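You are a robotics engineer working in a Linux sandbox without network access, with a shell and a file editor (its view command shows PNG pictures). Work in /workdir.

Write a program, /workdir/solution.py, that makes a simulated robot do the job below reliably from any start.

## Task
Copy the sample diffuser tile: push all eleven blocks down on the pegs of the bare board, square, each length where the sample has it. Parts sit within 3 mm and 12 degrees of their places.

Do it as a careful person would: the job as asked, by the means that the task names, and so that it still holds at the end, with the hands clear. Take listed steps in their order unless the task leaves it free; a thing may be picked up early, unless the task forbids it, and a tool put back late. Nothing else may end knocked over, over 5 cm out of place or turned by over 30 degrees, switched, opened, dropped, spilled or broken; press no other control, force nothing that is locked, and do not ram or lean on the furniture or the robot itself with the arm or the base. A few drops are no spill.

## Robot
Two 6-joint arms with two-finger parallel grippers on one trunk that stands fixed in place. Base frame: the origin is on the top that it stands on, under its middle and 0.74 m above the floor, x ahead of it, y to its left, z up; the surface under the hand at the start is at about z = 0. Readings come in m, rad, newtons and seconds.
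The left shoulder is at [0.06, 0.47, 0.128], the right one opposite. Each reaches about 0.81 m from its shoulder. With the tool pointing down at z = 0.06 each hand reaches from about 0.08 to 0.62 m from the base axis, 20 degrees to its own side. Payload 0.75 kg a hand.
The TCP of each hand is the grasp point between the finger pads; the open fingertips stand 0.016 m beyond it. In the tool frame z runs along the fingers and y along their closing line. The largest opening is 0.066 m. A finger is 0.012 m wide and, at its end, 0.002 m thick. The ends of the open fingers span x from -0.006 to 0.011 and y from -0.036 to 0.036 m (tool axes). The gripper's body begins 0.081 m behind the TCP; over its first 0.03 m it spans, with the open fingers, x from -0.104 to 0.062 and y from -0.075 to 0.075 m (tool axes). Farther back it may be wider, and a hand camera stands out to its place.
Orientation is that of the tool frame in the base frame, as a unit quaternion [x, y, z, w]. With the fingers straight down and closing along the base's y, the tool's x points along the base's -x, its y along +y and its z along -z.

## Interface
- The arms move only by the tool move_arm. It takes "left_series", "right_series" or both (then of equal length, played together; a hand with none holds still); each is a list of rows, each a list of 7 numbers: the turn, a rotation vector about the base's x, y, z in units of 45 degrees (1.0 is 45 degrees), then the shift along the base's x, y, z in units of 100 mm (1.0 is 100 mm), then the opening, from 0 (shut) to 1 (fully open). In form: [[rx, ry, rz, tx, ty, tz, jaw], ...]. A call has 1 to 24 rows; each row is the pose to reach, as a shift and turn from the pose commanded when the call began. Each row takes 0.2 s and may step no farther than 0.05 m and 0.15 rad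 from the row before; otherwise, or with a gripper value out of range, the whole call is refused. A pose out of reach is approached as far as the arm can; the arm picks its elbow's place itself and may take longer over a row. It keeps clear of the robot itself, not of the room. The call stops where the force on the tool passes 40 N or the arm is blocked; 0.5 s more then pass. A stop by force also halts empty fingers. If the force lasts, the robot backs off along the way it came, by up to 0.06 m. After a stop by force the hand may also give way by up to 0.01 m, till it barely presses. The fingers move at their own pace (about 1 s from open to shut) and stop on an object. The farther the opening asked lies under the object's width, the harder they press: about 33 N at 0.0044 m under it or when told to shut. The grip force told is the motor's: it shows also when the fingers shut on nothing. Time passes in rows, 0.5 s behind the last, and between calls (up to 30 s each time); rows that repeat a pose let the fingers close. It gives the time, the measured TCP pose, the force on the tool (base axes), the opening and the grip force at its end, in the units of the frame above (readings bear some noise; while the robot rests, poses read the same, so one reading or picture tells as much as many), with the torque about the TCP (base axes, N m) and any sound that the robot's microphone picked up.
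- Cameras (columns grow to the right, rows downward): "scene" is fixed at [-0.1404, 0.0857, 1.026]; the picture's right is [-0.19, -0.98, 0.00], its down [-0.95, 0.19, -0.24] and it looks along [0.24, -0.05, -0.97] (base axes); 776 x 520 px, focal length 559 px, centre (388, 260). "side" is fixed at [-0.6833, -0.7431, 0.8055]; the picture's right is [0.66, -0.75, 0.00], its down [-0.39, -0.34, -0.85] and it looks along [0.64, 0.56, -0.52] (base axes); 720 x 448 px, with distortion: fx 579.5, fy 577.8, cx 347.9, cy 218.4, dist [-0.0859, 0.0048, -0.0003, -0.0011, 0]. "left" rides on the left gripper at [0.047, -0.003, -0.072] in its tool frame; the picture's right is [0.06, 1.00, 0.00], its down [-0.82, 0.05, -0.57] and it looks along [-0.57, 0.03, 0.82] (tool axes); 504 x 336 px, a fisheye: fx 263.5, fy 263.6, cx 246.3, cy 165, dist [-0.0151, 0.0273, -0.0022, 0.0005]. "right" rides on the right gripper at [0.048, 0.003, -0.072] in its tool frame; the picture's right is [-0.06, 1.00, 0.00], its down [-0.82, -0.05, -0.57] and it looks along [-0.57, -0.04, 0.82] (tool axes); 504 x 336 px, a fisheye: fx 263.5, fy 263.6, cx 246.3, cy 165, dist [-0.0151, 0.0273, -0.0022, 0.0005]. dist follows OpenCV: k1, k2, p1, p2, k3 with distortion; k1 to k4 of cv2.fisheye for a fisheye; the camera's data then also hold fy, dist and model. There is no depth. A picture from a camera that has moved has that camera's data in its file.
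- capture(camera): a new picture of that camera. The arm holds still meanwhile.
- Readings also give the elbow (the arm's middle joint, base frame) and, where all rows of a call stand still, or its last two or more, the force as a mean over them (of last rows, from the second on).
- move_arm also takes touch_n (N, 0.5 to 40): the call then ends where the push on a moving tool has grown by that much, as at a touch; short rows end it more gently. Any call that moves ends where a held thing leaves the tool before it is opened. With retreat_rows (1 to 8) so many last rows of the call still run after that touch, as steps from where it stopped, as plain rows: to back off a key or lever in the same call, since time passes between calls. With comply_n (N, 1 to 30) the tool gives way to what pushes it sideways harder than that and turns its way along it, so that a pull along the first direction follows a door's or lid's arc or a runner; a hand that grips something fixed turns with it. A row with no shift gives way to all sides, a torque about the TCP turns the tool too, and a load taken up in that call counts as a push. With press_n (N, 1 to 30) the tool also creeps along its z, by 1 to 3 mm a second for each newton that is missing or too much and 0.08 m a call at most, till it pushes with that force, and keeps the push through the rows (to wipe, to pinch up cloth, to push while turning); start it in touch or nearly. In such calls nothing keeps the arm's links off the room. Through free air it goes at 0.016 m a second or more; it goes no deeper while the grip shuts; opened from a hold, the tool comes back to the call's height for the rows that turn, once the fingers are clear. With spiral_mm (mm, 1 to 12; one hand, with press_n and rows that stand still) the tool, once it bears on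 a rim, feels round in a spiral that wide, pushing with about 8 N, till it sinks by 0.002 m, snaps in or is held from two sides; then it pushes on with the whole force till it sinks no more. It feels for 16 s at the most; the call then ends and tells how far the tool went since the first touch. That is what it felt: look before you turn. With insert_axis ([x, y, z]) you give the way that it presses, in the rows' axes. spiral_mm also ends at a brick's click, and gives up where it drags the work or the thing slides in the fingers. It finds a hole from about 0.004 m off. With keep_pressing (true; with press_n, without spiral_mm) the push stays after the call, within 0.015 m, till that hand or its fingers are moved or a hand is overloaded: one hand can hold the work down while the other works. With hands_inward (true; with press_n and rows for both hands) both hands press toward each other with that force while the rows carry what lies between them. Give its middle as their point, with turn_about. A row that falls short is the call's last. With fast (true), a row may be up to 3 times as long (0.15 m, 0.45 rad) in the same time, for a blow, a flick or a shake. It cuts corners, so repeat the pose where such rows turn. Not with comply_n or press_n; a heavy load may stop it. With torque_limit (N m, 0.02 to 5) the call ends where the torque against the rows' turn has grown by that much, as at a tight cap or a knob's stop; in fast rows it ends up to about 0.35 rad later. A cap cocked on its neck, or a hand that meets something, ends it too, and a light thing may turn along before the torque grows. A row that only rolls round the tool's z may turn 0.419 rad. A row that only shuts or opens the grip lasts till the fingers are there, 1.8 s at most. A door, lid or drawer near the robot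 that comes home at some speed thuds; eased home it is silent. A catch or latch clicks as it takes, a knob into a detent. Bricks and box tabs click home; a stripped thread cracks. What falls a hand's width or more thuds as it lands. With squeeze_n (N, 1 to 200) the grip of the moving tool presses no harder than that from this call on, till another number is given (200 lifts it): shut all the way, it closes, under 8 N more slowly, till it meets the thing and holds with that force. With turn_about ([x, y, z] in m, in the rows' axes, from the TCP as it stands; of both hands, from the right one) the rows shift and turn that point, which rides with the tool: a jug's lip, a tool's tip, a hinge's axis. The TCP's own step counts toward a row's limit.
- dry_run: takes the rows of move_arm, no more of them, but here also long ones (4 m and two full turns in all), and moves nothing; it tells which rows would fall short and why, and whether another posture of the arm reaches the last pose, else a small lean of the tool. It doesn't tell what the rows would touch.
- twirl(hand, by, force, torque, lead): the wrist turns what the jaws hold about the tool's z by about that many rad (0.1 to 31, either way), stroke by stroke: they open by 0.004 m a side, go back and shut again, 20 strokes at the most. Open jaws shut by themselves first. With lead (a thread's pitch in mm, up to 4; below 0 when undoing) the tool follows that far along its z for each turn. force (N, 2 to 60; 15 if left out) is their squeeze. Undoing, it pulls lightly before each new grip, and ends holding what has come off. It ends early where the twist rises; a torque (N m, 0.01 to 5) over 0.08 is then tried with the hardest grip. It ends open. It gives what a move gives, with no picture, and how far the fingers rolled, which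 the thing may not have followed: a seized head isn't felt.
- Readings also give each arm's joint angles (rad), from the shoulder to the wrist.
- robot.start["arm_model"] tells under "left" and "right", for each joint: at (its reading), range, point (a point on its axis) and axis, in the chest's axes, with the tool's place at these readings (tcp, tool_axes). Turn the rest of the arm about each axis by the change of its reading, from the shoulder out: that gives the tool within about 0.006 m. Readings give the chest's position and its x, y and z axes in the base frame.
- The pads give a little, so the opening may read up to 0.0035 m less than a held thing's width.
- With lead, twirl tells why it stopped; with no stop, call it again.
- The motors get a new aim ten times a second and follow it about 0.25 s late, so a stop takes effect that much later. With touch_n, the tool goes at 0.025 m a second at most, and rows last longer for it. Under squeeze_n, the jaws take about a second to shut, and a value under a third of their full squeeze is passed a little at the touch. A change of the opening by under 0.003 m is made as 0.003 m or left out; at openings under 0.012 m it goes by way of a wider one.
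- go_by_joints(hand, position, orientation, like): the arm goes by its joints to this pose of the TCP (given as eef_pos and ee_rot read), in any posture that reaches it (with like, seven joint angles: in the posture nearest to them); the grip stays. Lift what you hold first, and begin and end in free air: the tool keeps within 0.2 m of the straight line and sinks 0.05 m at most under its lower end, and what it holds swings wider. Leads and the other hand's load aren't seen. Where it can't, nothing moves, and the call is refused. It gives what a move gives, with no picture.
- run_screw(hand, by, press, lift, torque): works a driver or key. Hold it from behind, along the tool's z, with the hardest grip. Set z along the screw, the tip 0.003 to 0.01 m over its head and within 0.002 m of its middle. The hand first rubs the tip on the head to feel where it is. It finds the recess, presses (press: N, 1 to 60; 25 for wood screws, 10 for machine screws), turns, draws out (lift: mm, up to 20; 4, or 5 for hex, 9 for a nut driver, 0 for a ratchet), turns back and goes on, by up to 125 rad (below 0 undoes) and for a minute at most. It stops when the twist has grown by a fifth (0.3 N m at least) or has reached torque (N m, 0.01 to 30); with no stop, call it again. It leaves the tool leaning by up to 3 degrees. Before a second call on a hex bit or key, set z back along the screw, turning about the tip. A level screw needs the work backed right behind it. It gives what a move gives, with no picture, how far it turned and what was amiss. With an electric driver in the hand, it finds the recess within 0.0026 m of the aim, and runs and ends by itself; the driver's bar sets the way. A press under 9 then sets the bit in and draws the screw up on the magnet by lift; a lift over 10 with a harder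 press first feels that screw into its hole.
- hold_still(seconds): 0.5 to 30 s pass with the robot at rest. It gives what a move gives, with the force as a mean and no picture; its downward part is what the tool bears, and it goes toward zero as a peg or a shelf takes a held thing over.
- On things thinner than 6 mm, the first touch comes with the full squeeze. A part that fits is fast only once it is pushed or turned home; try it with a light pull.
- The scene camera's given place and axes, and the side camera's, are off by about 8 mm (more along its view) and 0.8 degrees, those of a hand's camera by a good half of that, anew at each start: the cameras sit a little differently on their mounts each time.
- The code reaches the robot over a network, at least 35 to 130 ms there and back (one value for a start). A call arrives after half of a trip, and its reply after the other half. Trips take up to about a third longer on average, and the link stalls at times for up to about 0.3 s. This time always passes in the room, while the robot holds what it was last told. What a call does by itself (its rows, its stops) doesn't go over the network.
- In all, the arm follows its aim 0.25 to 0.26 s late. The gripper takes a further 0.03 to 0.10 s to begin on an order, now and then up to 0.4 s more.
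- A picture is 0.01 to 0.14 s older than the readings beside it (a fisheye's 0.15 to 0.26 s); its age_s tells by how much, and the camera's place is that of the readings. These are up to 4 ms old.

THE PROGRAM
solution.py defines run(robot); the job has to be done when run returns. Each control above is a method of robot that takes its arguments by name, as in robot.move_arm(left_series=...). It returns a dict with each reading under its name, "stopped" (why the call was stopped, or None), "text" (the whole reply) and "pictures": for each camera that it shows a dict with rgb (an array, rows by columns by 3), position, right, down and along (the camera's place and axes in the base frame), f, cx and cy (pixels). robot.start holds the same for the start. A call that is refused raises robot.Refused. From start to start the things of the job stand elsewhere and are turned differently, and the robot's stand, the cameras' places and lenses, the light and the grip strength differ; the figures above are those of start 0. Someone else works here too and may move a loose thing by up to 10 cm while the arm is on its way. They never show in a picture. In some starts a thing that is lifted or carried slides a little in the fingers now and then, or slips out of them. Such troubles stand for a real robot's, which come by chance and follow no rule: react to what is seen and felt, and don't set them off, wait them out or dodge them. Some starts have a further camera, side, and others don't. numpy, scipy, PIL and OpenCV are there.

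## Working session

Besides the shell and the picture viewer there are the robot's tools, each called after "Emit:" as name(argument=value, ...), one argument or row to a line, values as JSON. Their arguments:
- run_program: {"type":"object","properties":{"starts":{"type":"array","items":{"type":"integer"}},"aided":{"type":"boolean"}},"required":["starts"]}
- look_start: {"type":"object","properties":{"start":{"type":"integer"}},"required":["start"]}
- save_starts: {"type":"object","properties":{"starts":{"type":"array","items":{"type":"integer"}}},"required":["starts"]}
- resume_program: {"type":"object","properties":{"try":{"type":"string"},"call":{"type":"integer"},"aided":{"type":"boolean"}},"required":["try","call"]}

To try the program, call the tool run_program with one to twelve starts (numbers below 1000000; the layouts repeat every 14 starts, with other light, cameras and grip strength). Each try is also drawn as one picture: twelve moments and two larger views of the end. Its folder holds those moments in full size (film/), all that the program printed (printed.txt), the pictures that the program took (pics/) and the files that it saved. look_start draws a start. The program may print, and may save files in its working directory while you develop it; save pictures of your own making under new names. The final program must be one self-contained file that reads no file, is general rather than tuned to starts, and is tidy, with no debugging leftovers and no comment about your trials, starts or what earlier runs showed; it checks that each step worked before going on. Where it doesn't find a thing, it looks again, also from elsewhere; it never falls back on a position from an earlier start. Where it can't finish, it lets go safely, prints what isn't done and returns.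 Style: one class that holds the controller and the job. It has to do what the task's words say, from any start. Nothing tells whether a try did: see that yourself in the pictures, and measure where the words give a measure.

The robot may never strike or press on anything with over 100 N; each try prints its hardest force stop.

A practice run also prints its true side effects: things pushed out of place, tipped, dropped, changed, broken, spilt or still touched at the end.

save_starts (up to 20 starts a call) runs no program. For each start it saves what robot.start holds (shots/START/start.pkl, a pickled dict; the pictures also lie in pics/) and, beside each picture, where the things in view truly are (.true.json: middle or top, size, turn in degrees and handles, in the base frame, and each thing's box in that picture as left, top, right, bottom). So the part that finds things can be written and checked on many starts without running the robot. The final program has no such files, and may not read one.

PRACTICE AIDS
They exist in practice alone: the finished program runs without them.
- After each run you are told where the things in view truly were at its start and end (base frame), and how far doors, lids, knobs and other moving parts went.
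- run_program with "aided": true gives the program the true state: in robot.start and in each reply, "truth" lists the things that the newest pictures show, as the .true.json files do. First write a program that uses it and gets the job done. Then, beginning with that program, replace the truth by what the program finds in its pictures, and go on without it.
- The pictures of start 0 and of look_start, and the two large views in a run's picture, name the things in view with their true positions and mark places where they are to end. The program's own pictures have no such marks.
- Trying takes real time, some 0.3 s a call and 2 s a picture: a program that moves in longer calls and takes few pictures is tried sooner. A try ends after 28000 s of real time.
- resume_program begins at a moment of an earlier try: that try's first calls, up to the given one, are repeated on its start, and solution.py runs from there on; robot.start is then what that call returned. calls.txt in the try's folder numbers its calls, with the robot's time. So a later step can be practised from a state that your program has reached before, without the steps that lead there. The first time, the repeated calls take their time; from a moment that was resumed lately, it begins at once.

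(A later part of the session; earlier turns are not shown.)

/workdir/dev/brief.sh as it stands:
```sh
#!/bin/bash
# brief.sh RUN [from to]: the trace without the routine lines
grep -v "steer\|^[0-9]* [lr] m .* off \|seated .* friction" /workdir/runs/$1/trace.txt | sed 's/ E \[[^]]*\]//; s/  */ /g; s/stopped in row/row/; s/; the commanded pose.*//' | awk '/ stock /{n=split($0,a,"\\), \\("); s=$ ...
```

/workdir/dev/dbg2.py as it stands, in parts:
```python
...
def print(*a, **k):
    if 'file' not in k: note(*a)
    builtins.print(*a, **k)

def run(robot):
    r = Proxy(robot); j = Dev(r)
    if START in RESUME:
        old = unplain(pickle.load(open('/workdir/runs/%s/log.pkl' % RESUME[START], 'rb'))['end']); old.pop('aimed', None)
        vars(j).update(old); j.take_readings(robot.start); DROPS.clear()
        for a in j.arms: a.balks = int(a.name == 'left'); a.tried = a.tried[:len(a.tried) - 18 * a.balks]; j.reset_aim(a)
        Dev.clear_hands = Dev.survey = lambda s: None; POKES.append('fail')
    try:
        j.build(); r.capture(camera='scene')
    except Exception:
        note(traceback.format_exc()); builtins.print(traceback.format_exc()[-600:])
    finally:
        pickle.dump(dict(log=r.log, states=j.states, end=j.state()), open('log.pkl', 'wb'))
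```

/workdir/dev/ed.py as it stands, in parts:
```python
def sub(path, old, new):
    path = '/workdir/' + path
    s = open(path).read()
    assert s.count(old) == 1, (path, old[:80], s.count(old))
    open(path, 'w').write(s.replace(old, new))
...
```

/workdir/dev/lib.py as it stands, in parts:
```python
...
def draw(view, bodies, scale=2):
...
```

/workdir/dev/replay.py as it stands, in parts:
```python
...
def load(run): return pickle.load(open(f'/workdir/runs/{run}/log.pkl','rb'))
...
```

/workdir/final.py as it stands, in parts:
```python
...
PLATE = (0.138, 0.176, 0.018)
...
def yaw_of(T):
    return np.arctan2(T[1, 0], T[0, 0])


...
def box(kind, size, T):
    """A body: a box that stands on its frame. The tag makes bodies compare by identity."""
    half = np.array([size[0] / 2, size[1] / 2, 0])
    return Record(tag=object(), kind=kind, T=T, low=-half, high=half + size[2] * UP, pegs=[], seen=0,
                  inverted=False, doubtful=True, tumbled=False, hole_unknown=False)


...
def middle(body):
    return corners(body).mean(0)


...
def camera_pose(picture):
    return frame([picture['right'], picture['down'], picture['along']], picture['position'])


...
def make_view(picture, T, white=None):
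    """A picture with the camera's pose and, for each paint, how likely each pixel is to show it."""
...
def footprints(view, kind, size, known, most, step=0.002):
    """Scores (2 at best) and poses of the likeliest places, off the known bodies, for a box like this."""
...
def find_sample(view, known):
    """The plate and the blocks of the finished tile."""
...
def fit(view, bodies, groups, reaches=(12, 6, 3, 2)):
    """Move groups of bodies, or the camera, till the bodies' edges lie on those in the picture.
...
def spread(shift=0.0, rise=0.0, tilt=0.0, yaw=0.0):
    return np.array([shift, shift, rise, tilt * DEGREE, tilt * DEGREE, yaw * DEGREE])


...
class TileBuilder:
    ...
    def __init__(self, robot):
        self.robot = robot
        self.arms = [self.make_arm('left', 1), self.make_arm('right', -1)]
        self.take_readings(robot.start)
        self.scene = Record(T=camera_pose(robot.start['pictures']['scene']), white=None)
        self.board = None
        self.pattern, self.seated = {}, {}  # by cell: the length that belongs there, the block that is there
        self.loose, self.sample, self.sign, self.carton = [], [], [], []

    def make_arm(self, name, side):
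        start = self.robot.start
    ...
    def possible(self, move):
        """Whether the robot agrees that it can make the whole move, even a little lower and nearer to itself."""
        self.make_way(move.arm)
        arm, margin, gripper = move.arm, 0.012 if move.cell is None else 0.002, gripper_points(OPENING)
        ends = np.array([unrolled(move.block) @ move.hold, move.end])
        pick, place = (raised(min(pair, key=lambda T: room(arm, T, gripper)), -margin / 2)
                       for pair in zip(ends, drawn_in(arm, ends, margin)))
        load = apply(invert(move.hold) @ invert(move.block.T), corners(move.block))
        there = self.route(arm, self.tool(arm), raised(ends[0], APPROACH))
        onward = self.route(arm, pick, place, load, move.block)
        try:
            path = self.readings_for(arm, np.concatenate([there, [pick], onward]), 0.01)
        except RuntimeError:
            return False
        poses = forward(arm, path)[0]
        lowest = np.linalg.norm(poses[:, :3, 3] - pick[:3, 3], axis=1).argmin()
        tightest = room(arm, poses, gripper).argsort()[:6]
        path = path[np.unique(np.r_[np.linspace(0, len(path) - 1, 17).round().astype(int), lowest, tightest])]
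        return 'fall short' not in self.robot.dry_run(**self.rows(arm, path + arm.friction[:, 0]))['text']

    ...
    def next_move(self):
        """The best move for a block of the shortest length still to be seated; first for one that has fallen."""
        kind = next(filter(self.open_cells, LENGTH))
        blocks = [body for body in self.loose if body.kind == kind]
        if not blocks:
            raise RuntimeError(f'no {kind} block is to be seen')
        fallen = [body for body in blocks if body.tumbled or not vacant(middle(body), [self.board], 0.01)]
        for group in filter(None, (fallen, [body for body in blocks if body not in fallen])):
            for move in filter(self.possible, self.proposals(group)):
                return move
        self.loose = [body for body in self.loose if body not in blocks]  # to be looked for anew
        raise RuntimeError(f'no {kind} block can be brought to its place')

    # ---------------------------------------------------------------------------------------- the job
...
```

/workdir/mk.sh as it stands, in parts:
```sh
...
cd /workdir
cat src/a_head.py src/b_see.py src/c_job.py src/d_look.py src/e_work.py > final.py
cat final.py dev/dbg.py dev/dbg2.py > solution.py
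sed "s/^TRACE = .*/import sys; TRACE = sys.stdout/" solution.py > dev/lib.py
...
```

View /workdir/runs/046_start107/s200.jpg

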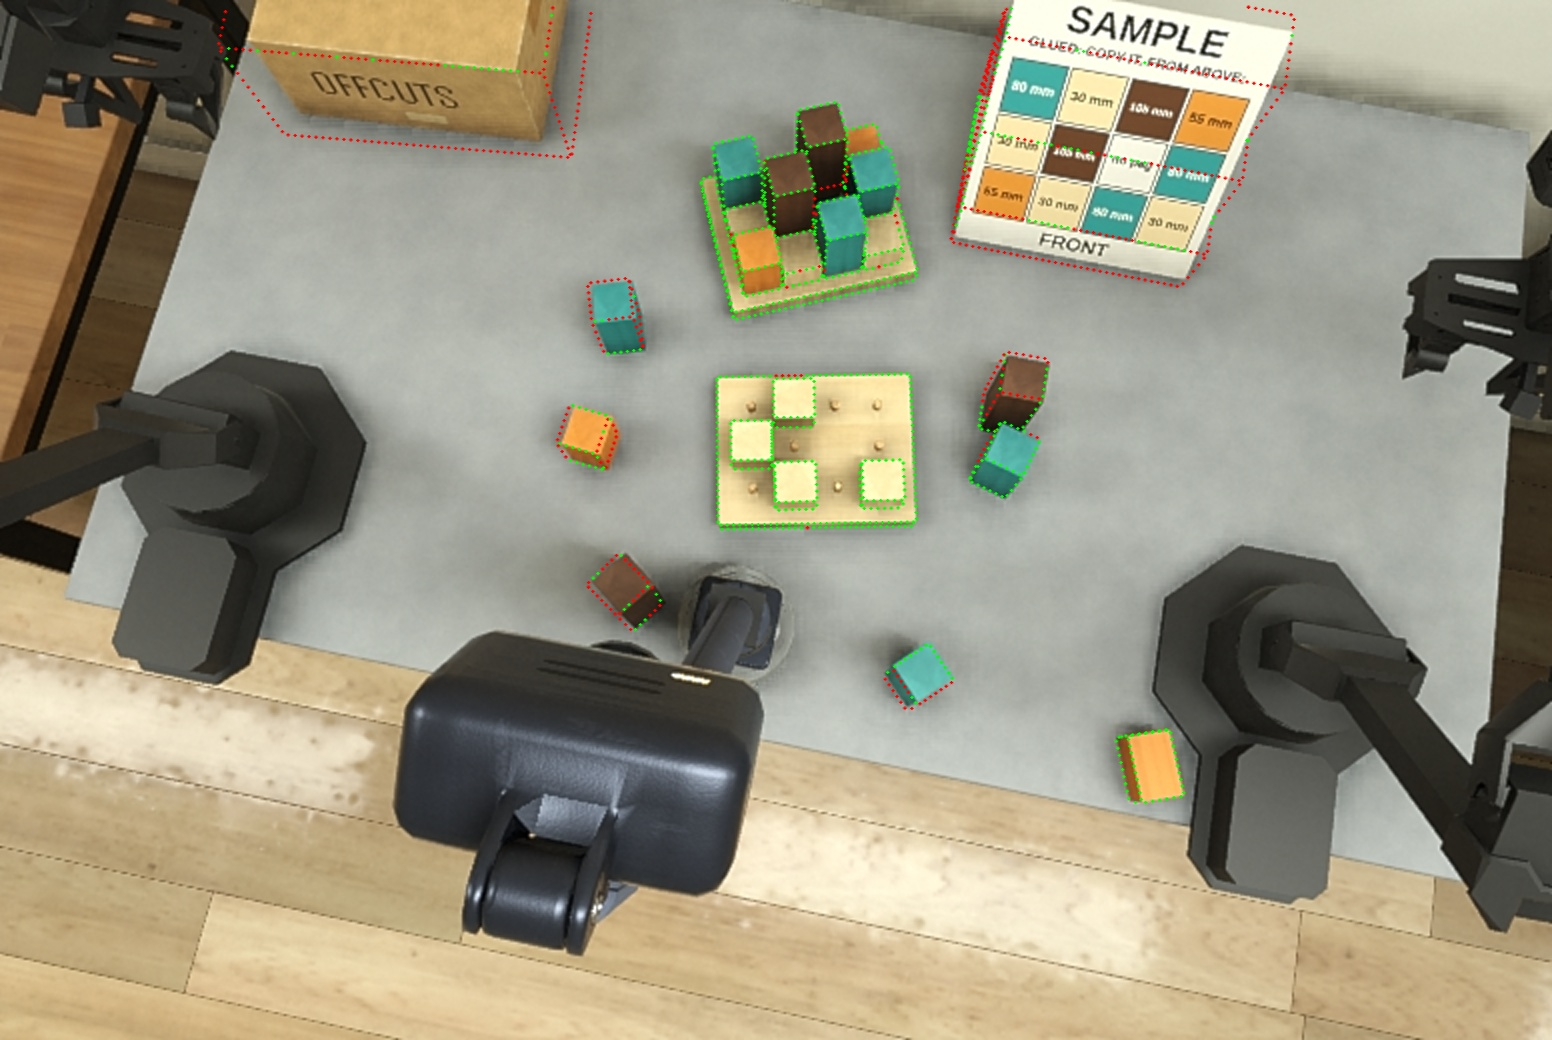

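```bash
cd /workdir; python3 - <<'E'
import sys; sys.path.insert(0,'dev')
from ed import *
sub('src/c_job.py', """        self.loose, self.sample, self.sign, self.carton = [], [], [], []
""", """        self.loose, self.sample, self.sign, self.carton = [], [], [], []
        self.leeway = 0.012  # what a move to open table has to have to spare
""")
sub('src/e_work.py', "0.012 if move.cell is None else 0.002, gripper", "self.leeway if move.cell is None else 0.002, gripper")
sub('src/e_work.py', """  # to be looked for anew
""", """  # to be looked for anew
        self.leeway /= 3
""")
sub('dev/dbg2.py', "a.balks = int(a.name == 'left')", "a.balks = 0")
E
echo "{107:'046_start107'}" > dev/resume.txt; ./mk.sh; awk 'length>120' final.py; python3 - <<'E'
import pickle; print(len(pickle.load(open('/workdir/runs/046_start107/log.pkl','rb'))['log']))
E
sed -n 243,248p runs/046_start107/calls.txt
```

```text
1214
243 295.6 s move_arm
244 295.7 s capture
245 301.6 s move_arm
246 302.0 s dry_run
247 302.3 s dry_run
248 302.6 s dry_run
```

Emit:
save_starts(
  starts=[107],
)

```text
shots/107: start.pkl, pics/000_scene.true.json, pics/000_right.true.json, pics/000_left.true.json, pics/000_side.true.json
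```

Emit:
resume_program(
  try="046_start107",
  call=245,
  aided=true,
)

```text
start 107: the program ran to its end; ended at 772 s after 879 calls; force stops 0; side effects: none; picture: runs/048_start107/film.png
truly, at the start (base frame, m): pegged diffuser board middle [0.174, -0.034, 0.015], turned -77.0 degrees; medium diffuser block middle [0.139, 0.161, 0.028], turned -95.0 degrees; short diffuser block middle [-0.012, -0.27, 0.015], turned -130.0 degrees; long diffuser block middle [0.186, -0.203, 0.04], turned -106.0 degrees; short diffuser block middle [0.093, 0.225, 0.015], turned -119.0 degrees; short diffuser block middle [0.204, -0.266, 0.015], turned -105.0 degrees; extra long diffuser block middle [0.007, 0.092, 0.053], turned -127.0 degrees; long diffuser block middle [0.251, 0.159, 0.04], turned -72.0 degrees; long diffuser block middle [-0.012, -0.16, 0.04], turned -46.0 degrees; short diffuser block middle [0.314, 0.247, 0.015], turned -96.0 degrees; extra long diffuser block middle [0.242, -0.2, 0.053], turned -90.0 degrees; medium diffuser block middle [0.103, -0.275, 0.028], turned -86.0 degrees; sample diffuser tile middle [0.386, 0.011, 0.062], turned -65.0 degrees; sample sign middle [0.484, -0.237, 0.107], turned -90.0 degrees; offcuts carton middle [0.5, 0.408, 0.06], turned -86.0 degrees
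truly, at the end (base frame, m): pegged diffuser board middle [0.174, -0.038, 0.015], turned -78.0 degrees; medium diffuser block middle [0.223, -0.086, 0.046], turned -78.0 degrees; short diffuser block middle [0.206, -0.012, 0.033], turned -167.0 degrees; long diffuser block middle [0.186, -0.203, 0.04], turned -106.0 degrees; short diffuser block middle [0.161, 0.018, 0.033], turned -168.0 degrees; short diffuser block middle [0.149, -0.102, 0.033], turned -78.0 degrees; extra long diffuser block middle [0.007, 0.092, 0.053], turned -127.0 degrees; long diffuser block middle [0.251, 0.159, 0.04], turned -72.0 degrees; long diffuser block middle [-0.012, -0.16, 0.04], turned -46.0 degrees; short diffuser block middle [0.133, -0.027, 0.033], turned 103.0 degrees; extra long diffuser block middle [0.242, -0.2, 0.053], turned -90.0 degrees; medium diffuser block middle [-0.047, -0.369, 0.018], turned -160.0 degrees; offcuts carton middle [0.5, 0.408, 0.06], turned -86.0 degrees; sample sign middle [0.484, -0.237, 0.107], turned -90.0 degrees
Trouble: resumed
Trouble: no orange block can be brought to its place
Trouble: no orange block can be brought to its place
Trouble: no orange block can be brought to its place
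Trouble: no orange block can be brought to its place
Trouble: no orange block can be brought to its place
Trouble: no orange block can be brought to its place
Trouble: no orange block can be brought to its place
Not done: 1 orange still to be seated.
Not done: 3 teal still to be seated.
Not done: 2 brown still to be seated.
```

```bash
cd /workdir; r=$(ls runs | tail -1); dev/brief.sh $r | grep -v "pick err\|held\|dry_run" | cut -c1-170 | head -40
```

```text
4 r m 0.96/606 b0.96 F [-1. -4. -1.] 0.2s
4 stock 5: 'br', 248, -192, 53)]
7 l m 0.94/576 b0.94 F [-2. 4. -2.] 0.2s
7 stock 5: 'br', 248, -192, 53)]
10 r m 0.96/689 b0.96 F [-1. -2. -1.] 0.2s
10 stock 5: 'br', 247, -193, 53)]
13 l m 0.98/802 b0.98 F [-1. 4. -1.] 0.2s
13 stock 5: 'br', 248, -193, 53)]
16 r m 0.90/530 b0.94 F [-0. 2. 1.] 0.2s
16 stock 5: 'br', 248, -192, 53)]
19 l m 0.92/502 b0.95 F [ 0. -2. 1.] 0.2s
19 stock 4: 'br', 247, -193, 53)]
22 r m 0.94/329 b0.91 F [ 2. -1. 1.] 0.1s
22 stock 5: 'te', -10, -155, 40)]
25 l m 0.99/289 b0.97 F [1. 0. 1.] 0.1s
25 stock 5: 'te', -10, -155, 40)]
29 r m 0.95/553 b0.98 F [-1. -2. -1.] 0.2s
29 stock 6: 'or-', -42, -367, 18)]
Trouble: resumed
32 stock 6: 'or-', -42, -367, 18)]
Trouble: no orange block can be brought to its place
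153 stock 6: 'or-', -39, -364, 18)]
Trouble: no orange block can be brought to its place
274 stock 6: 'or-', -39, -364, 18)]
Trouble: no orange block can be brought to its place
395 stock 6: 'or-', -39, -364, 18)]
Trouble: no orange block can be brought to its place
516 stock 6: 'or-', -39, -364, 18)]
Trouble: no orange block can be brought to its place
637 stock 6: 'or-', -39, -364, 18)]
Trouble: no orange block can be brought to its place
758 stock 6: 'or-', -39, -364, 18)]
Trouble: no orange block can be brought to its place
Not done: 1 orange still to be seated.
Not done: 3 teal still to be seated.
Not done: 2 brown still to be seated.
```

```bash
cd /workdir; python3 - <<'E'
import sys; sys.path.insert(0,'dev')
from ed import *
sub('src/c_job.py', """        self.leeway = 0.012  # what a move to open table has to have to spare
""", "")
sub('src/e_work.py', "self.leeway if move.cell is None else 0.002, gripper", "0.012 if move.cell is None else 0.002, gripper")
sub('src/e_work.py', """        self.leeway /= 3
""", "")
E
echo '{}' > dev/resume.txt; echo '{}' > dev/drops.txt; ./mk.sh; cp final.py solution.py; cp final.py final_049.py; rm -rf src_v7; cp -r src src_v7; awk 'length>120' solution.py; grep -n "open(\|pickle\|truth\|note(" solution.py; python3 -m pyflakes solution.py 2>&1 | head; md5sum solution.py; diff final_037.py solution.py | grep -c '^>'
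```

```text
python3.13: No module named pyflakes
2e26fadb1f9ab3ef4cba3fe5f24959b0  solution.py
46
```

Emit:
run_program(
  starts=[200,201,202,203,204,205,206],
)

```text
start 200: the program ran to its end; ended at 398 s after 344 calls; force stops 0; side effects: none; picture: runs/049_start200/film.png
truly, at the start (base frame, m): pegged diffuser board middle [0.165, -0.069, 0.015], turned -96.0 degrees; medium diffuser block middle [0.099, 0.099, 0.028], turned -103.0 degrees; short diffuser block middle [-0.003, -0.314, 0.015], turned -80.0 degrees; long diffuser block middle [0.188, -0.25, 0.04], turned -100.0 degrees; short diffuser block middle [0.0, 0.172, 0.015], turned -124.0 degrees; short diffuser block middle [0.24, -0.316, 0.015], turned -65.0 degrees; extra long diffuser block middle [0.106, 0.202, 0.053], turned -62.0 degrees; long diffuser block middle [0.228, 0.131, 0.04], turned -77.0 degrees; long diffuser block middle [0.017, -0.223, 0.04], turned -70.0 degrees; short diffuser block middle [0.202, 0.214, 0.015], turned -102.0 degrees; extra long diffuser block middle [0.291, -0.199, 0.053], turned -109.0 degrees; medium diffuser block middle [0.121, -0.292, 0.028], turned -58.0 degrees; sample diffuser tile middle [0.362, 0.056, 0.062], turned -81.0 degrees; sample sign middle [0.49, -0.238, 0.107], turned -61.0 degrees; offcuts carton middle [0.5, 0.408, 0.06], turned -86.0 degrees
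truly, at the end (base frame, m): pegged diffuser board middle [0.167, -0.07, 0.015], turned -96.0 degrees; medium diffuser block middle [0.134, -0.009, 0.046], turned -95.0 degrees; short diffuser block middle [0.13, -0.047, 0.033], turned 174.0 degrees; long diffuser block middle [0.127, -0.085, 0.058], turned -95.0 degrees; short diffuser block middle [0.206, -0.054, 0.033], turned 174.0 degrees; short diffuser block middle [0.124, -0.123, 0.033], turned -95.0 degrees; extra long diffuser block middle [0.168, -0.051, 0.071], turned -95.0 degrees; long diffuser block middle [0.21, -0.016, 0.058], turned -96.0 degrees; long diffuser block middle [0.161, -0.126, 0.058], turned -6.0 degrees; short diffuser block middle [0.172, -0.013, 0.033], turned 174.0 degrees; extra long diffuser block middle [0.202, -0.092, 0.071], turned -95.0 degrees; medium diffuser block middle [0.199, -0.13, 0.046], turned 174.0 degrees; offcuts carton middle [0.5, 0.408, 0.06], turned -86.0 degrees; sample sign middle [0.49, -0.238, 0.107], turned -61.0 degrees

start 201: the program ran to its end; ended at 409 s after 365 calls; force stops 0; side effects: none; picture: runs/049_start201/film.png
truly, at the start (base frame, m): pegged diffuser board middle [0.153, -0.06, 0.015], turned -97.0 degrees; medium diffuser block middle [-0.034, 0.119, 0.028], turned -67.0 degrees; short diffuser block middle [0.127, -0.304, 0.015], turned -67.0 degrees; long diffuser block middle [0.117, -0.229, 0.04], turned -103.0 degrees; short diffuser block middle [0.162, 0.234, 0.015], turned -83.0 degrees; short diffuser block middle [0.227, -0.275, 0.015], turned -109.0 degrees; extra long diffuser block middle [0.141, 0.131, 0.053], turned -100.0 degrees; long diffuser block middle [0.252, 0.178, 0.04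], turned -43.0 degrees; long diffuser block middle [0.0, -0.146, 0.04], turned -118.0 degrees; short diffuser block middle [0.114, 0.317, 0.015], turned -120.0 degrees; extra long diffuser block middle [0.273, -0.193, 0.053], turned -127.0 degrees; medium diffuser block middle [0.187, -0.214, 0.028], turned -100.0 degrees; sample sign middle [0.456, -0.253, 0.107], turned -79.0 degrees; sample diffuser tile middle [0.428, 0.094, 0.062], turned -56.0 degrees; offcuts carton middle [0.5, 0.408, 0.06], turned -86.0 degrees
truly, at the end (base frame, m): pegged diffuser board middle [0.155, -0.054, 0.015], turned -98.0 degrees; medium diffuser block middle [0.125, 0.008, 0.046], turned 173.0 degrees; short diffuser block middle [0.194, -0.04, 0.033], turned -98.0 degrees; long diffuser block middle [0.114, -0.068, 0.058], turned 173.0 degrees; short diffuser block middle [0.162, 0.002, 0.033], turned 173.0 degrees; short diffuser block middle [0.11, -0.105, 0.033], turned -97.0 degrees; extra long diffuser block middle [0.157, -0.035, 0.071], turned -98.0 degrees; long diffuser block middle [0.2, -0.003, 0.058], turned -98.0 degrees; long diffuser block middle [0.147, -0.11, 0.058], turned -98.0 degrees; short diffuser block middle [0.119, -0.031, 0.033], turned -97.0 degrees; extra long diffuser block middle [0.19, -0.078, 0.071], turned -97.0 degrees; medium diffuser block middle [0.185, -0.116, 0.046], turned -8.0 degrees; offcuts carton middle [0.5, 0.408, 0.06], turned -86.0 degrees; sample sign middle [0.456, -0.253, 0.107], turned -79.0 degrees

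start 202: the program ran to its end; ended at 400 s after 334 calls; force stops 0; side effects: none; picture: runs/049_start202/film.png
truly, at the start (base frame, m): pegged diffuser board middle [0.156, -0.073, 0.015], turned -75.0 degrees; medium diffuser block middle [0.004, 0.15, 0.028], turned -88.0 degrees; short diffuser block middle [0.047, -0.264, 0.015], turned -69.0 degrees; long diffuser block middle [0.137, -0.25, 0.04], turned -99.0 degrees; short diffuser block middle [0.095, 0.308, 0.015], turned -84.0 degrees; short diffuser block middle [0.187, -0.325, 0.015], turned -125.0 degrees; extra long diffuser block middle [0.032, 0.095, 0.053], turned -82.0 degrees; long diffuser block middle [0.123, 0.204, 0.04], turned -48.0 degrees; long diffuser block middle [-0.019, -0.224, 0.04], turned -72.0 degrees; short diffuser block middle [0.183, 0.273, 0.015], turned -46.0 degrees; extra long diffuser block middle [0.312, -0.171, 0.053], turned -92.0 degrees; medium diffuser block middle [0.222, -0.239, 0.028], turned -65.0 degrees; sample diffuser tile middle [0.407, 0.076, 0.062], turned -54.0 degrees; sample sign middle [0.402, -0.324, 0.107], turned -88.0 degrees; offcuts carton middle [0.5, 0.408, 0.06], turned -86.0 degrees
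truly, at the end (base frame, m): pegged diffuser board middle [0.158, -0.072, 0.015], turned -75.0 degrees; medium diffuser block middle [0.107, -0.027, 0.046], turned -165.0 degrees; short diffuser block middle [0.136, -0.137, 0.033], turned -165.0 degrees; long diffuser block middle [0.126, -0.101, 0.058], turned -75.0 degrees; short diffuser block middle [0.144, -0.017, 0.033], turned 15.0 degrees; short diffuser block middle [0.117, -0.064, 0.033], turned -165.0 degrees; extra long diffuser block middle [0.153, -0.054, 0.071], turned -76.0 degrees; long diffuser block middle [0.181, -0.007, 0.058], turned -75.0 degrees; long diffuser block middle [0.172, -0.128, 0.058], turned 15.0 degrees; short diffuser block middle [0.19, -0.044, 0.033], turned -75.0 degrees; extra long diffuser block middle [0.2, -0.081, 0.071], turned 104.0 degrees; medium diffuser block middle [0.209, -0.118, 0.046], turned -166.0 degrees; sample sign middle [0.402, -0.324, 0.107], turned -88.0 degrees; offcuts carton middle [0.5, 0.408, 0.06], turned -86.0 degrees

start 203: the program ran to its end; ended at 418 s after 368 calls; force stops 0; side effects: none; picture: runs/049_start203/film.png
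truly, at the start (base frame, m): pegged diffuser board middle [0.175, -0.04, 0.015], turned -102.0 degrees; medium diffuser block middle [0.009, 0.102, 0.028], turned -98.0 degrees; short diffuser block middle [-0.026, -0.327, 0.015], turned -134.0 degrees; long diffuser block middle [0.172, -0.209, 0.04], turned -89.0 degrees; short diffuser block middle [0.124, 0.311, 0.015], turned -70.0 degrees; short diffuser block middle [0.31, -0.287, 0.015], turned -74.0 degrees; extra long diffuser block middle [0.15, 0.118, 0.053], turned -127.0 degrees; long diffuser block middle [0.108, 0.188, 0.04], turned -107.0 degrees; long diffuser block middle [0.034, -0.196, 0.04], turned -93.0 degrees; short diffuser block middle [0.305, 0.222, 0.015], turned -74.0 degrees; extra long diffuser block middle [0.241, -0.26, 0.053], turned -59.0 degrees; medium diffuser block middle [0.12, -0.266, 0.028], turned -83.0 degrees; sample sign middle [0.453, -0.326, 0.107], turned -99.0 degrees; sample diffuser tile middle [0.417, 0.072, 0.062], turned -58.0 degrees; offcuts carton middle [0.5, 0.408, 0.06], turned -86.0 degrees
truly, at the end (base frame, m): pegged diffuser board middle [0.175, -0.04, 0.015], turned -101.0 degrees; medium diffuser block middle [0.148, 0.023, 0.046], turned 79.0 degrees; short diffuser block middle [0.127, -0.089, 0.033], turned 79.0 degrees; long diffuser block middle [0.164, -0.096, 0.058], turned 79.0 degrees; short diffuser block middle [0.141, -0.014, 0.033], turned -11.0 degrees; short diffuser block middle [0.185, 0.016, 0.033], turned 169.0 degrees; extra long diffuser block middle [0.179, -0.021, 0.071], turned 169.0 degrees; long diffuser block middle [0.223, 0.009, 0.058], turned 169.0 degrees; long diffuser block middle [0.133, -0.051, 0.058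], turned -101.0 degrees; short diffuser block middle [0.216, -0.03, 0.033], turned -101.0 degrees; extra long diffuser block middle [0.208, -0.066, 0.071], turned -11.0 degrees; medium diffuser block middle [0.201, -0.104, 0.046], turned 79.0 degrees; sample sign middle [0.453, -0.326, 0.107], turned -99.0 degrees; offcuts carton middle [0.5, 0.408, 0.06], turned -86.0 degrees

start 204: the program ran to its end; ended at 411 s after 355 calls; force stops 0; side effects: none; picture: runs/049_start204/film.png
truly, at the start (base frame, m): pegged diffuser board middle [0.151, -0.057, 0.015], turned -81.0 degrees; medium diffuser block middle [0.014, 0.109, 0.028], turned -65.0 degrees; short diffuser block middle [0.007, -0.322, 0.015], turned -73.0 degrees; long diffuser block middle [0.029, -0.127, 0.04], turned -66.0 degrees; short diffuser block middle [0.134, 0.224, 0.015], turned -93.0 degrees; short diffuser block middle [0.185, -0.329, 0.015], turned -90.0 degrees; extra long diffuser block middle [0.117, 0.091, 0.053], turned -121.0 degrees; long diffuser block middle [0.272, 0.059, 0.04], turned -79.0 degrees; long diffuser block middle [0.095, -0.232, 0.04], turned -57.0 degrees; short diffuser block middle [0.197, 0.258, 0.015], turned -86.0 degrees; extra long diffuser block middle [0.189, -0.262, 0.053], turned -116.0 degrees; medium diffuser block middle [0.192, -0.197, 0.028], turned -83.0 degrees; sample diffuser tile middle [0.425, 0.0, 0.062], turned -68.0 degrees; sample sign middle [0.346, -0.262, 0.107], turned -92.0 degrees; offcuts carton middle [0.5, 0.408, 0.06], turned -86.0 degrees
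truly, at the end (base frame, m): pegged diffuser board middle [0.152, -0.054, 0.015], turned -81.0 degrees; medium diffuser block middle [0.106, -0.003, 0.046], turned -171.0 degrees; short diffuser block middle [0.112, -0.041, 0.033], turned -171.0 degrees; long diffuser block middle [0.117, -0.079, 0.058], turned -171.0 degrees; short diffuser block middle [0.186, -0.03, 0.033], turned -172.0 degrees; short diffuser block middle [0.123, -0.116, 0.033], turned -171.0 degrees; extra long diffuser block middle [0.149, -0.035, 0.071], turned -81.0 degrees; long diffuser block middle [0.181, 0.008, 0.058], turned -81.0 degrees; long diffuser block middle [0.161, -0.11, 0.058], turned -172.0 degrees; short diffuser block middle [0.144, 0.003, 0.033], turned 9.0 degrees; extra long diffuser block middle [0.193, -0.067, 0.071], turned -81.0 degrees; medium diffuser block middle [0.198, -0.104, 0.046], turned -81.0 degrees; sample sign middle [0.346, -0.262, 0.107], turned -92.0 degrees; offcuts carton middle [0.5, 0.408, 0.06], turned -86.0 degrees

start 205: the program ran to its end; ended at 823 s after 203 calls; force stops 0; side effects: none; picture: runs/049_start205/film.png
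truly, at the start (base frame, m): pegged diffuser board middle [0.174, -0.034, 0.015], turned -77.0 degrees; medium diffuser block middle [0.139, 0.161, 0.028], turned -95.0 degrees; short diffuser block middle [-0.012, -0.27, 0.015], turned -130.0 degrees; long diffuser block middle [0.186, -0.203, 0.04], turned -106.0 degrees; short diffuser block middle [0.093, 0.225, 0.015], turned -119.0 degrees; short diffuser block middle [0.204, -0.266, 0.015], turned -105.0 degrees; extra long diffuser block middle [0.007, 0.092, 0.053], turned -127.0 degrees; long diffuser block middle [0.251, 0.159, 0.04], turned -72.0 degrees; long diffuser block middle [-0.012, -0.16, 0.04], turned -46.0 degrees; short diffuser block middle [0.314, 0.247, 0.015], turned -96.0 degrees; extra long diffuser block middle [0.242, -0.2, 0.053], turned -90.0 degrees; medium diffuser block middle [0.103, -0.275, 0.028], turned -86.0 degrees; sample diffuser tile middle [0.386, 0.011, 0.062], turned -65.0 degrees; sample sign middle [0.484, -0.237, 0.107], turned -90.0 degrees; offcuts carton middle [0.5, 0.408, 0.06], turned -86.0 degrees
truly, at the end (base frame, m): pegged diffuser board middle [0.174, -0.034, 0.015], turned -77.0 degrees; medium diffuser block middle [0.139, 0.161, 0.028], turned -95.0 degrees; short diffuser block middle [-0.012, -0.27, 0.015], turned -130.0 degrees; long diffuser block middle [0.186, -0.203, 0.04], turned -106.0 degrees; short diffuser block middle [0.21, 0.259, 0.015], turned -90.0 degrees; short diffuser block middle [0.204, -0.266, 0.015], turned -105.0 degrees; extra long diffuser block middle [0.007, 0.092, 0.053], turned -127.0 degrees; long diffuser block middle [0.251, 0.159, 0.04], turned -72.0 degrees; long diffuser block middle [-0.012, -0.16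, 0.04], turned -46.0 degrees; short diffuser block middle [0.314, 0.247, 0.015], turned -96.0 degrees; extra long diffuser block middle [0.242, -0.2, 0.053], turned -90.0 degrees; medium diffuser block middle [0.103, -0.275, 0.028], turned -86.0 degrees; offcuts carton middle [0.5, 0.408, 0.06], turned -86.0 degrees; sample sign middle [0.496, -0.254, 0.107], turned -91.0 degrees
Trouble: the beige block is not as it was
Trouble: the beige block is not as it was
Trouble: the board is not where it was
Trouble: the way is out of reach of the left arm
Trouble: the way is out of reach of the left arm
Trouble: the way is out of reach of the left arm
Trouble: the way is out of reach of the left arm
Trouble: the way is out of reach of the left arm
Not done: 6 beige still to be seated.
Not done: 2 orange still to be seated.
Not done: 2 teal still to be seated.
Not done: 1 brown still to be seated.

start 206: the program ran to its end; ended at 412 s after 370 calls; force stops 0; side effects: none; picture: runs/049_start206/film.png
truly, at the start (base frame, m): pegged diffuser board middle [0.167, -0.049, 0.015], turned -93.0 degrees; medium diffuser block middle [0.013, 0.132, 0.028], turned -123.0 degrees; short diffuser block middle [0.067, -0.303, 0.015], turned -124.0 degrees; long diffuser block middle [0.159, -0.243, 0.04], turned -60.0 degrees; short diffuser block middle [0.035, 0.235, 0.015], turned -135.0 degrees; short diffuser block middle [0.253, -0.322, 0.015], turned -97.0 degrees; extra long diffuser block middle [0.198, 0.098, 0.053], turned -117.0 degrees; long diffuser block middle [0.14, 0.16, 0.04], turned -108.0 degrees; long diffuser block middle [0.02, -0.232, 0.04], turned -45.0 degrees; short diffuser block middle [0.179, 0.227, 0.015], turned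 -104.0 degrees; extra long diffuser block middle [0.258, -0.21, 0.053], turned -129.0 degrees; medium diffuser block middle [0.133, -0.307, 0.028], turned -103.0 degrees; sample sign middle [0.4, -0.275, 0.107], turned -103.0 degrees; sample diffuser tile middle [0.342, -0.032, 0.062], turned -88.0 degrees; offcuts carton middle [0.5, 0.408, 0.06], turned -86.0 degrees
truly, at the end (base frame, m): pegged diffuser board middle [0.168, -0.048, 0.015], turned -93.0 degrees; medium diffuser block middle [0.133, 0.011, 0.046], turned 177.0 degrees; short diffuser block middle [0.127, -0.103, 0.033], turned 86.0 degrees; long diffuser block middle [0.165, -0.105, 0.058], turned -93.0 degrees; short diffuser block middle [0.172, 0.008, 0.033], turned -93.0 degrees; short diffuser block middle [0.131, -0.027, 0.033], turned 87.0 degrees; extra long diffuser block middle [0.169, -0.029, 0.071], turned 177.0 degrees; long diffuser block middle [0.209, 0.007, 0.058], turned 177.0 degrees; long diffuser block middle [0.129, -0.065, 0.058], turned 177.0 degrees; short diffuser block middle [0.207, -0.031, 0.033], turned 87.0 degrees; extra long diffuser block middle [0.205, -0.069, 0.071], turned -93.0 degrees; medium diffuser block middle [0.203, -0.107, 0.046], turned -93.0 degrees; sample sign middle [0.4, -0.275, 0.107], turned -103.0 degrees; offcuts carton middle [0.5, 0.408, 0.06], turned -86.0 degrees
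```

View /workdir/runs/049_start205/film.png

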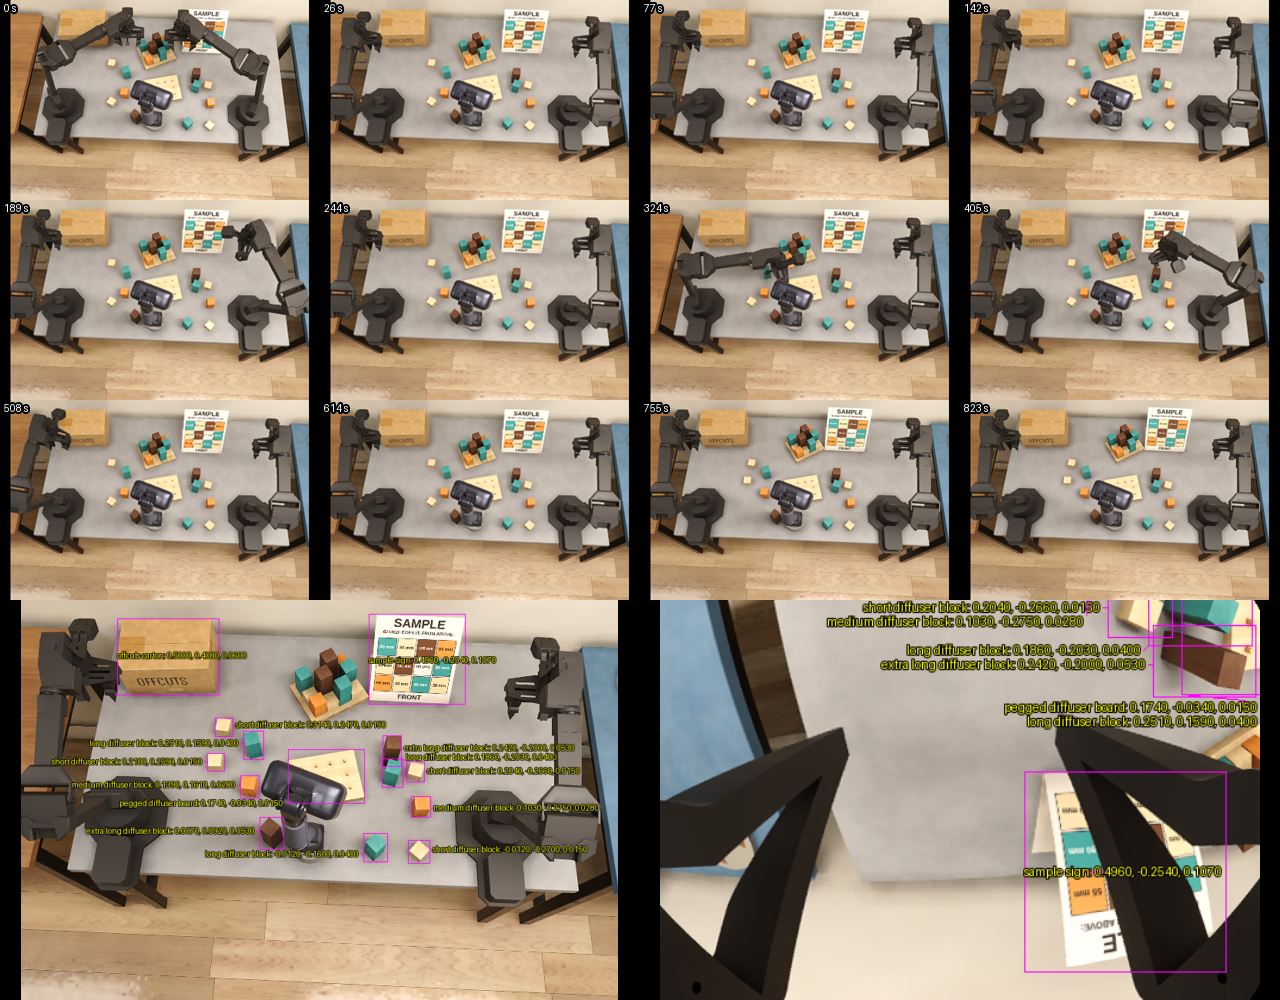

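```bash
cd /workdir; ls runs/049_start205/pics | head -24 | tr '\n' ' '; head -20 runs/049_start205/calls.txt
```

```text
000_left.json 000_left.png 000_right.json 000_right.png 000_scene.json 000_scene.png 000_side.json 000_side.png 006_scene.json 006_scene.png 009_left.json 009_left.png 013_right.json 013_right.png 016_right.json 016_right.png 020_left.json 020_left.png 024_right.json 024_right.png 028_left.json 028_left.png 032_right.json 032_right.png 1 0.8 s go_by_joints
2 4.7 s move_arm
3 5.6 s go_by_joints
4 9.1 s move_arm
5 9.2 s capture
6 21.1 s move_arm
7 21.2 s capture
8 26.3 s move_arm
9 30.9 s move_arm
10 31.0 s capture
11 35.9 s move_arm
12 36.0 s capture
13 38.8 s move_arm
14 41.0 s move_arm
15 41.2 s capture
16 46.1 s move_arm
17 50.7 s move_arm
18 50.8 s capture
19 62.1 s move_arm
20 66.3 s move_arm
```

Emit:
save_starts(
  starts=[205],
)

```text
shots/205: start.pkl, pics/000_scene.true.json, pics/000_right.true.json, pics/000_left.true.json, pics/000_side.true.json
```

```bash
cd /workdir; cat > tmp/t95.py <<'E'
import sys,json; sys.path.insert(0,'/workdir/dev')
from replay import *
def pic(path):
    d=json.load(open(path+'.json')); d['rgb']=cv2.imread(path+'.png')[...,::-1].copy(); return d
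P=pic('runs/049_start205/pics/006_scene'); builtins.print({k:v for k,v in P.items() if k!='rgb'})
v=make_view(P,camera_pose(P))
for s,T in footprints(v,'beige',PLATE,[],4,0.003): builtins.print(round(float(s),2),T[:2,3],np.degrees(yaw_of(T)))
s,T=footprints(v,'beige',PLATE,[],1,0.003)[0]
b=box('beige',PLATE,T); e=fit(v,[b],[([b],middle(b),spread(.005,yaw=5))]); builtins.print('seen',b.seen,b.T[:2,3],np.degrees(yaw_of(b.T)))
S=find_sample(v,[b]); builtins.print(S[0].T[:2,3],[x.kind for x in S[1:]])
im=draw(v,[b]+S)
ims=[cv2.imread(f'runs/049_start205/pics/{n}.png') for n in ('009_left','013_right','016_right')]
W=np.zeros((1040+336,1552,3),np.uint8); W[:1040]=im
for i,x in enumerate(ims): W[1040:,504*i:504*i+504]=x
cv2.imwrite('tmp/v.png',W)
E
python3 tmp/t95.py; ls runs/049_start205/pics/*.png | sed 's/.*\///' | tr '\n' ' '
```

```text
{'position': [-0.3727, -0.0419, 1.323], 'right': [0.0481, -0.9988, 0.0], 'down': [-0.9319, -0.0449, -0.3599], 'along': [0.3595, 0.0173, -0.933], 'f': 714.3, 'cx': 388.0, 'cy': 260.0, 'age_s': 0.043}
0.91 [0.4  0.02] 25.38328252489086
0.69 [ 0.19 -0.03] 12.069826848941911
0.66 [0.52 0.36] -85.56218144135035
0.61 [ 0.54 -0.27] 87.51274234598593
seen 0.7898550724637681 [0.4  0.02] 24.967084256381106
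[ 0.53 -0.26] ['beige', 'beige', 'beige', 'orange', 'beige', 'beige', 'brown', 'orange', 'beige', 'brown', 'teal', 'teal']
000_left.png 000_right.png 000_scene.png 000_side.png 006_scene.png 009_left.png 013_right.png 016_right.png 020_left.png 024_right.png 028_left.png 032_right.png 036_left.png 040_right.png 044_left.png 048_right.png 052_left.png 058_right.png 065_left.png 070_right.png 074_left.png 077_right.png 081_left.png 084_left.png 087_scene.png 089_right.png 093_left.png 097_right.png 101_left.png 105_right.png 109_left.png 112_right.png 116_left.png 121_right.png 127_left.png 132_right.png 135_left.png 138_right.png 142_left.png 146_left.png 151_scene.png 153_right.png 156_left.png 160_right.png 163_left.png 167_right.png 170_left.png 173_right.png 177_left.png 181_right.png 187_left.png 191_right.png 195_left.png 198_right.png 202_left.png 204_left.png 206_left.png 209_left.png 213_scene.png 215_left.png 217_left.png 221_left.png 224_right.png 226_scene.png 228_right.png 230_scene.png 232_right.png 234_scene.png 236_right.png 238_scene.png 240_right.png 
```

View /workdir/tmp/v.png

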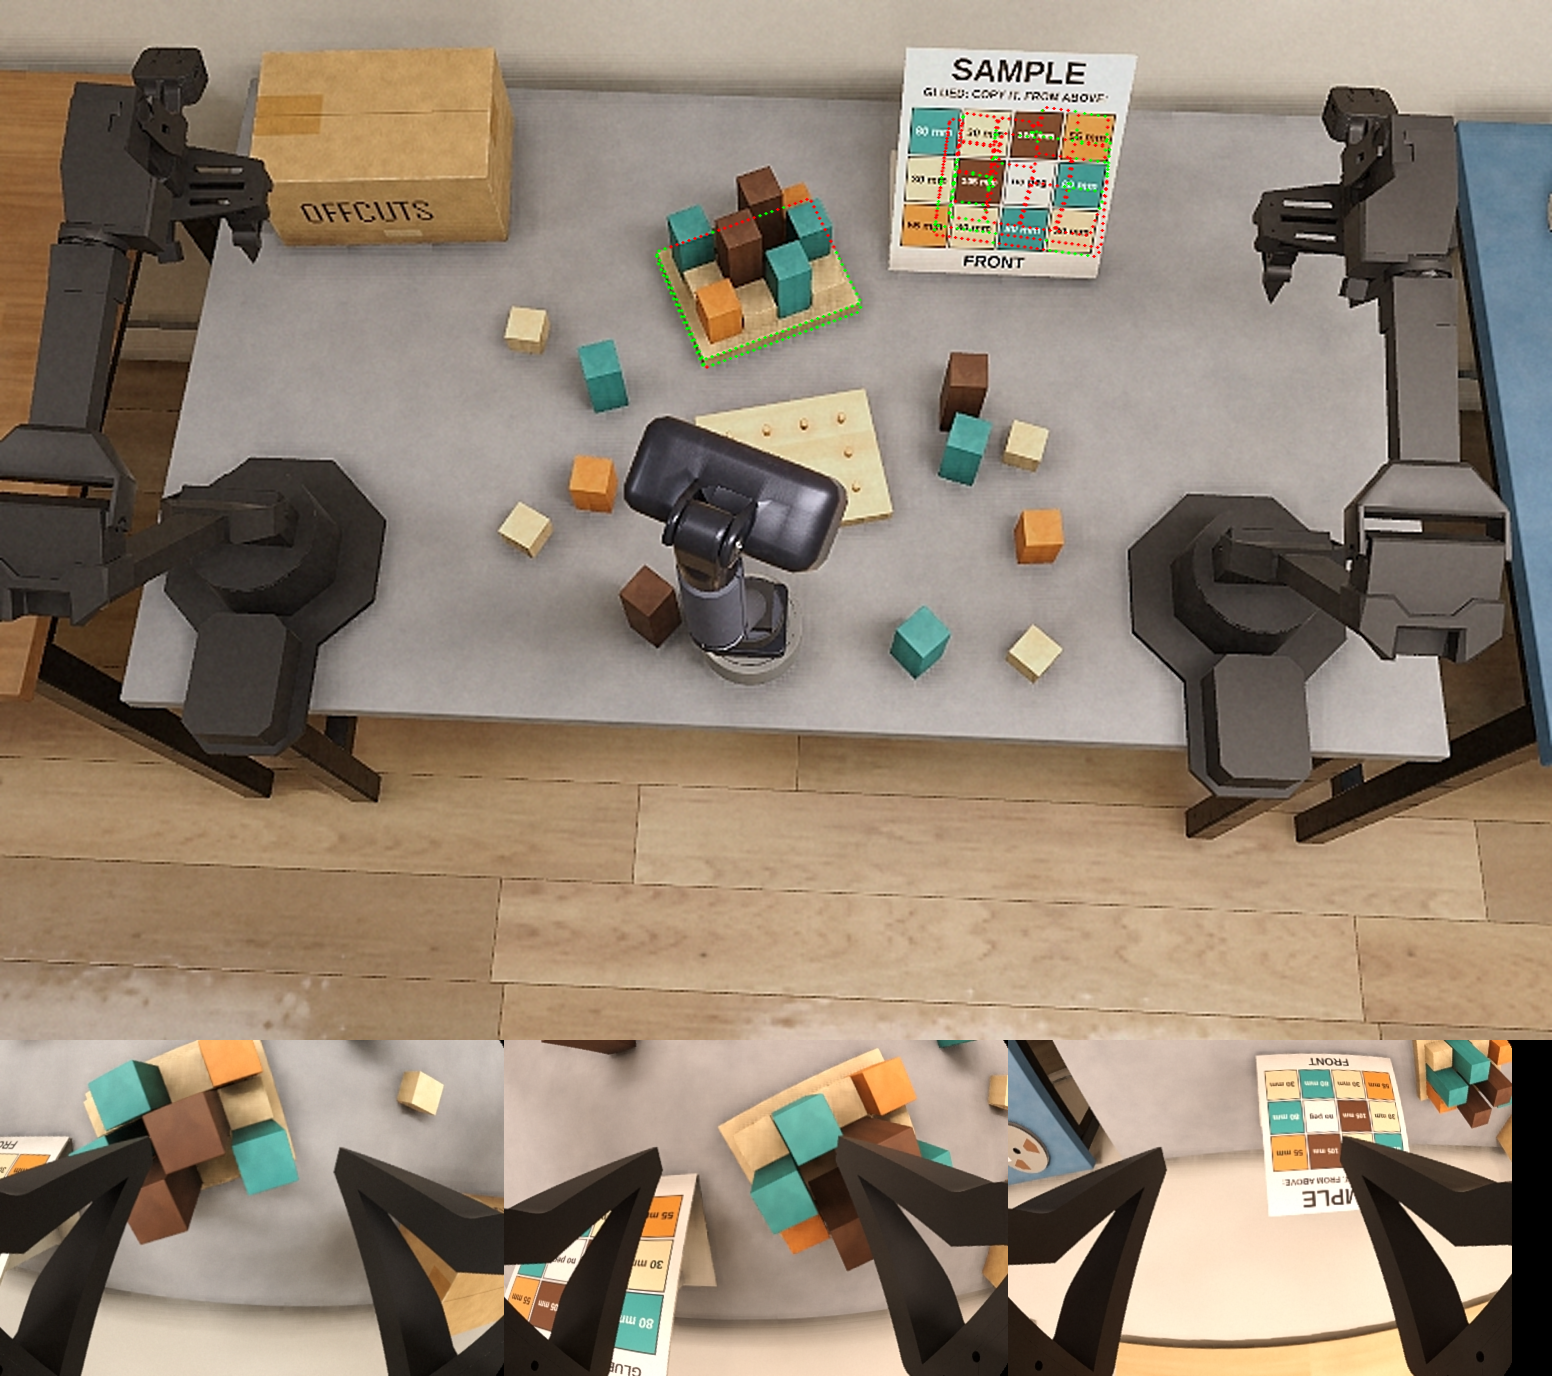

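Emit:
save_starts(
  starts=[300,301,302,303,304,305,306,307,308,309,310,311,312,313,314,315,316,317,318,319],
)

```text
shots/300: start.pkl, pics/000_scene.true.json, pics/000_right.true.json, pics/000_left.true.json, pics/000_side.true.json
shots/301: start.pkl, pics/000_scene.true.json, pics/000_right.true.json, pics/000_left.true.json, pics/000_side.true.json
shots/302: start.pkl, pics/000_scene.true.json, pics/000_right.true.json, pics/000_left.true.json, pics/000_side.true.json
shots/303: start.pkl, pics/000_scene.true.json, pics/000_right.true.json, pics/000_left.true.json, pics/000_side.true.json
shots/304: start.pkl, pics/000_scene.true.json, pics/000_right.true.json, pics/000_left.true.json, pics/000_side.true.json
shots/305: start.pkl, pics/000_scene.true.json, pics/000_right.true.json, pics/000_left.true.json, pics/000_side.true.json
shots/306: start.pkl, pics/000_scene.true.json, pics/000_right.true.json, pics/000_left.true.json, pics/000_side.true.json
shots/307: start.pkl, pics/000_scene.true.json, pics/000_right.true.json, pics/000_left.true.json, pics/000_side.true.json
shots/308: start.pkl, pics/000_scene.true.json, pics/000_right.true.json, pics/000_left.true.json, pics/000_side.true.json
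shots/309: start.pkl, pics/000_scene.true.json, pics/000_right.true.json, pics/000_left.true.json, pics/000_side.true.json
shots/310: start.pkl, pics/000_scene.true.json, pics/000_right.true.json, pics/000_left.true.json, pics/000_side.true.json
shots/311: start.pkl, pics/000_scene.true.json, pics/000_right.true.json, pics/000_left.true.json, pics/000_side.true.json
shots/312: start.pkl, pics/000_scene.true.json, pics/000_right.true.json, pics/000_left.true.json, pics/000_side.true.json
shots/313: start.pkl, pics/000_scene.true.json, pics/000_right.true.json, pics/000_left.true.json, pics/000_side.true.json
shots/314: start.pkl, pics/000_scene.true.json, pics/000_right.true.json, pics/000_left.true.json, pics/000_side.true.json
shots/315: start.pkl, pics/000_scene.true.json, pics/000_right.true.json, pics/000_left.true.json, pics/000_side.true.json
shots/316: start.pkl, pics/000_scene.true.json, pics/000_right.true.json, pics/000_left.true.json, pics/000_side.true.json
shots/317: start.pkl, pics/000_scene.true.json, pics/000_right.true.json, pics/000_left.true.json, pics/000_side.true.json
shots/318: start.pkl, pics/000_scene.true.json, pics/000_right.true.json, pics/000_left.true.json, pics/000_side.true.json
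shots/319: start.pkl, pics/000_scene.true.json, pics/000_right.true.json, pics/000_left.true.json, pics/000_side.true.json
```

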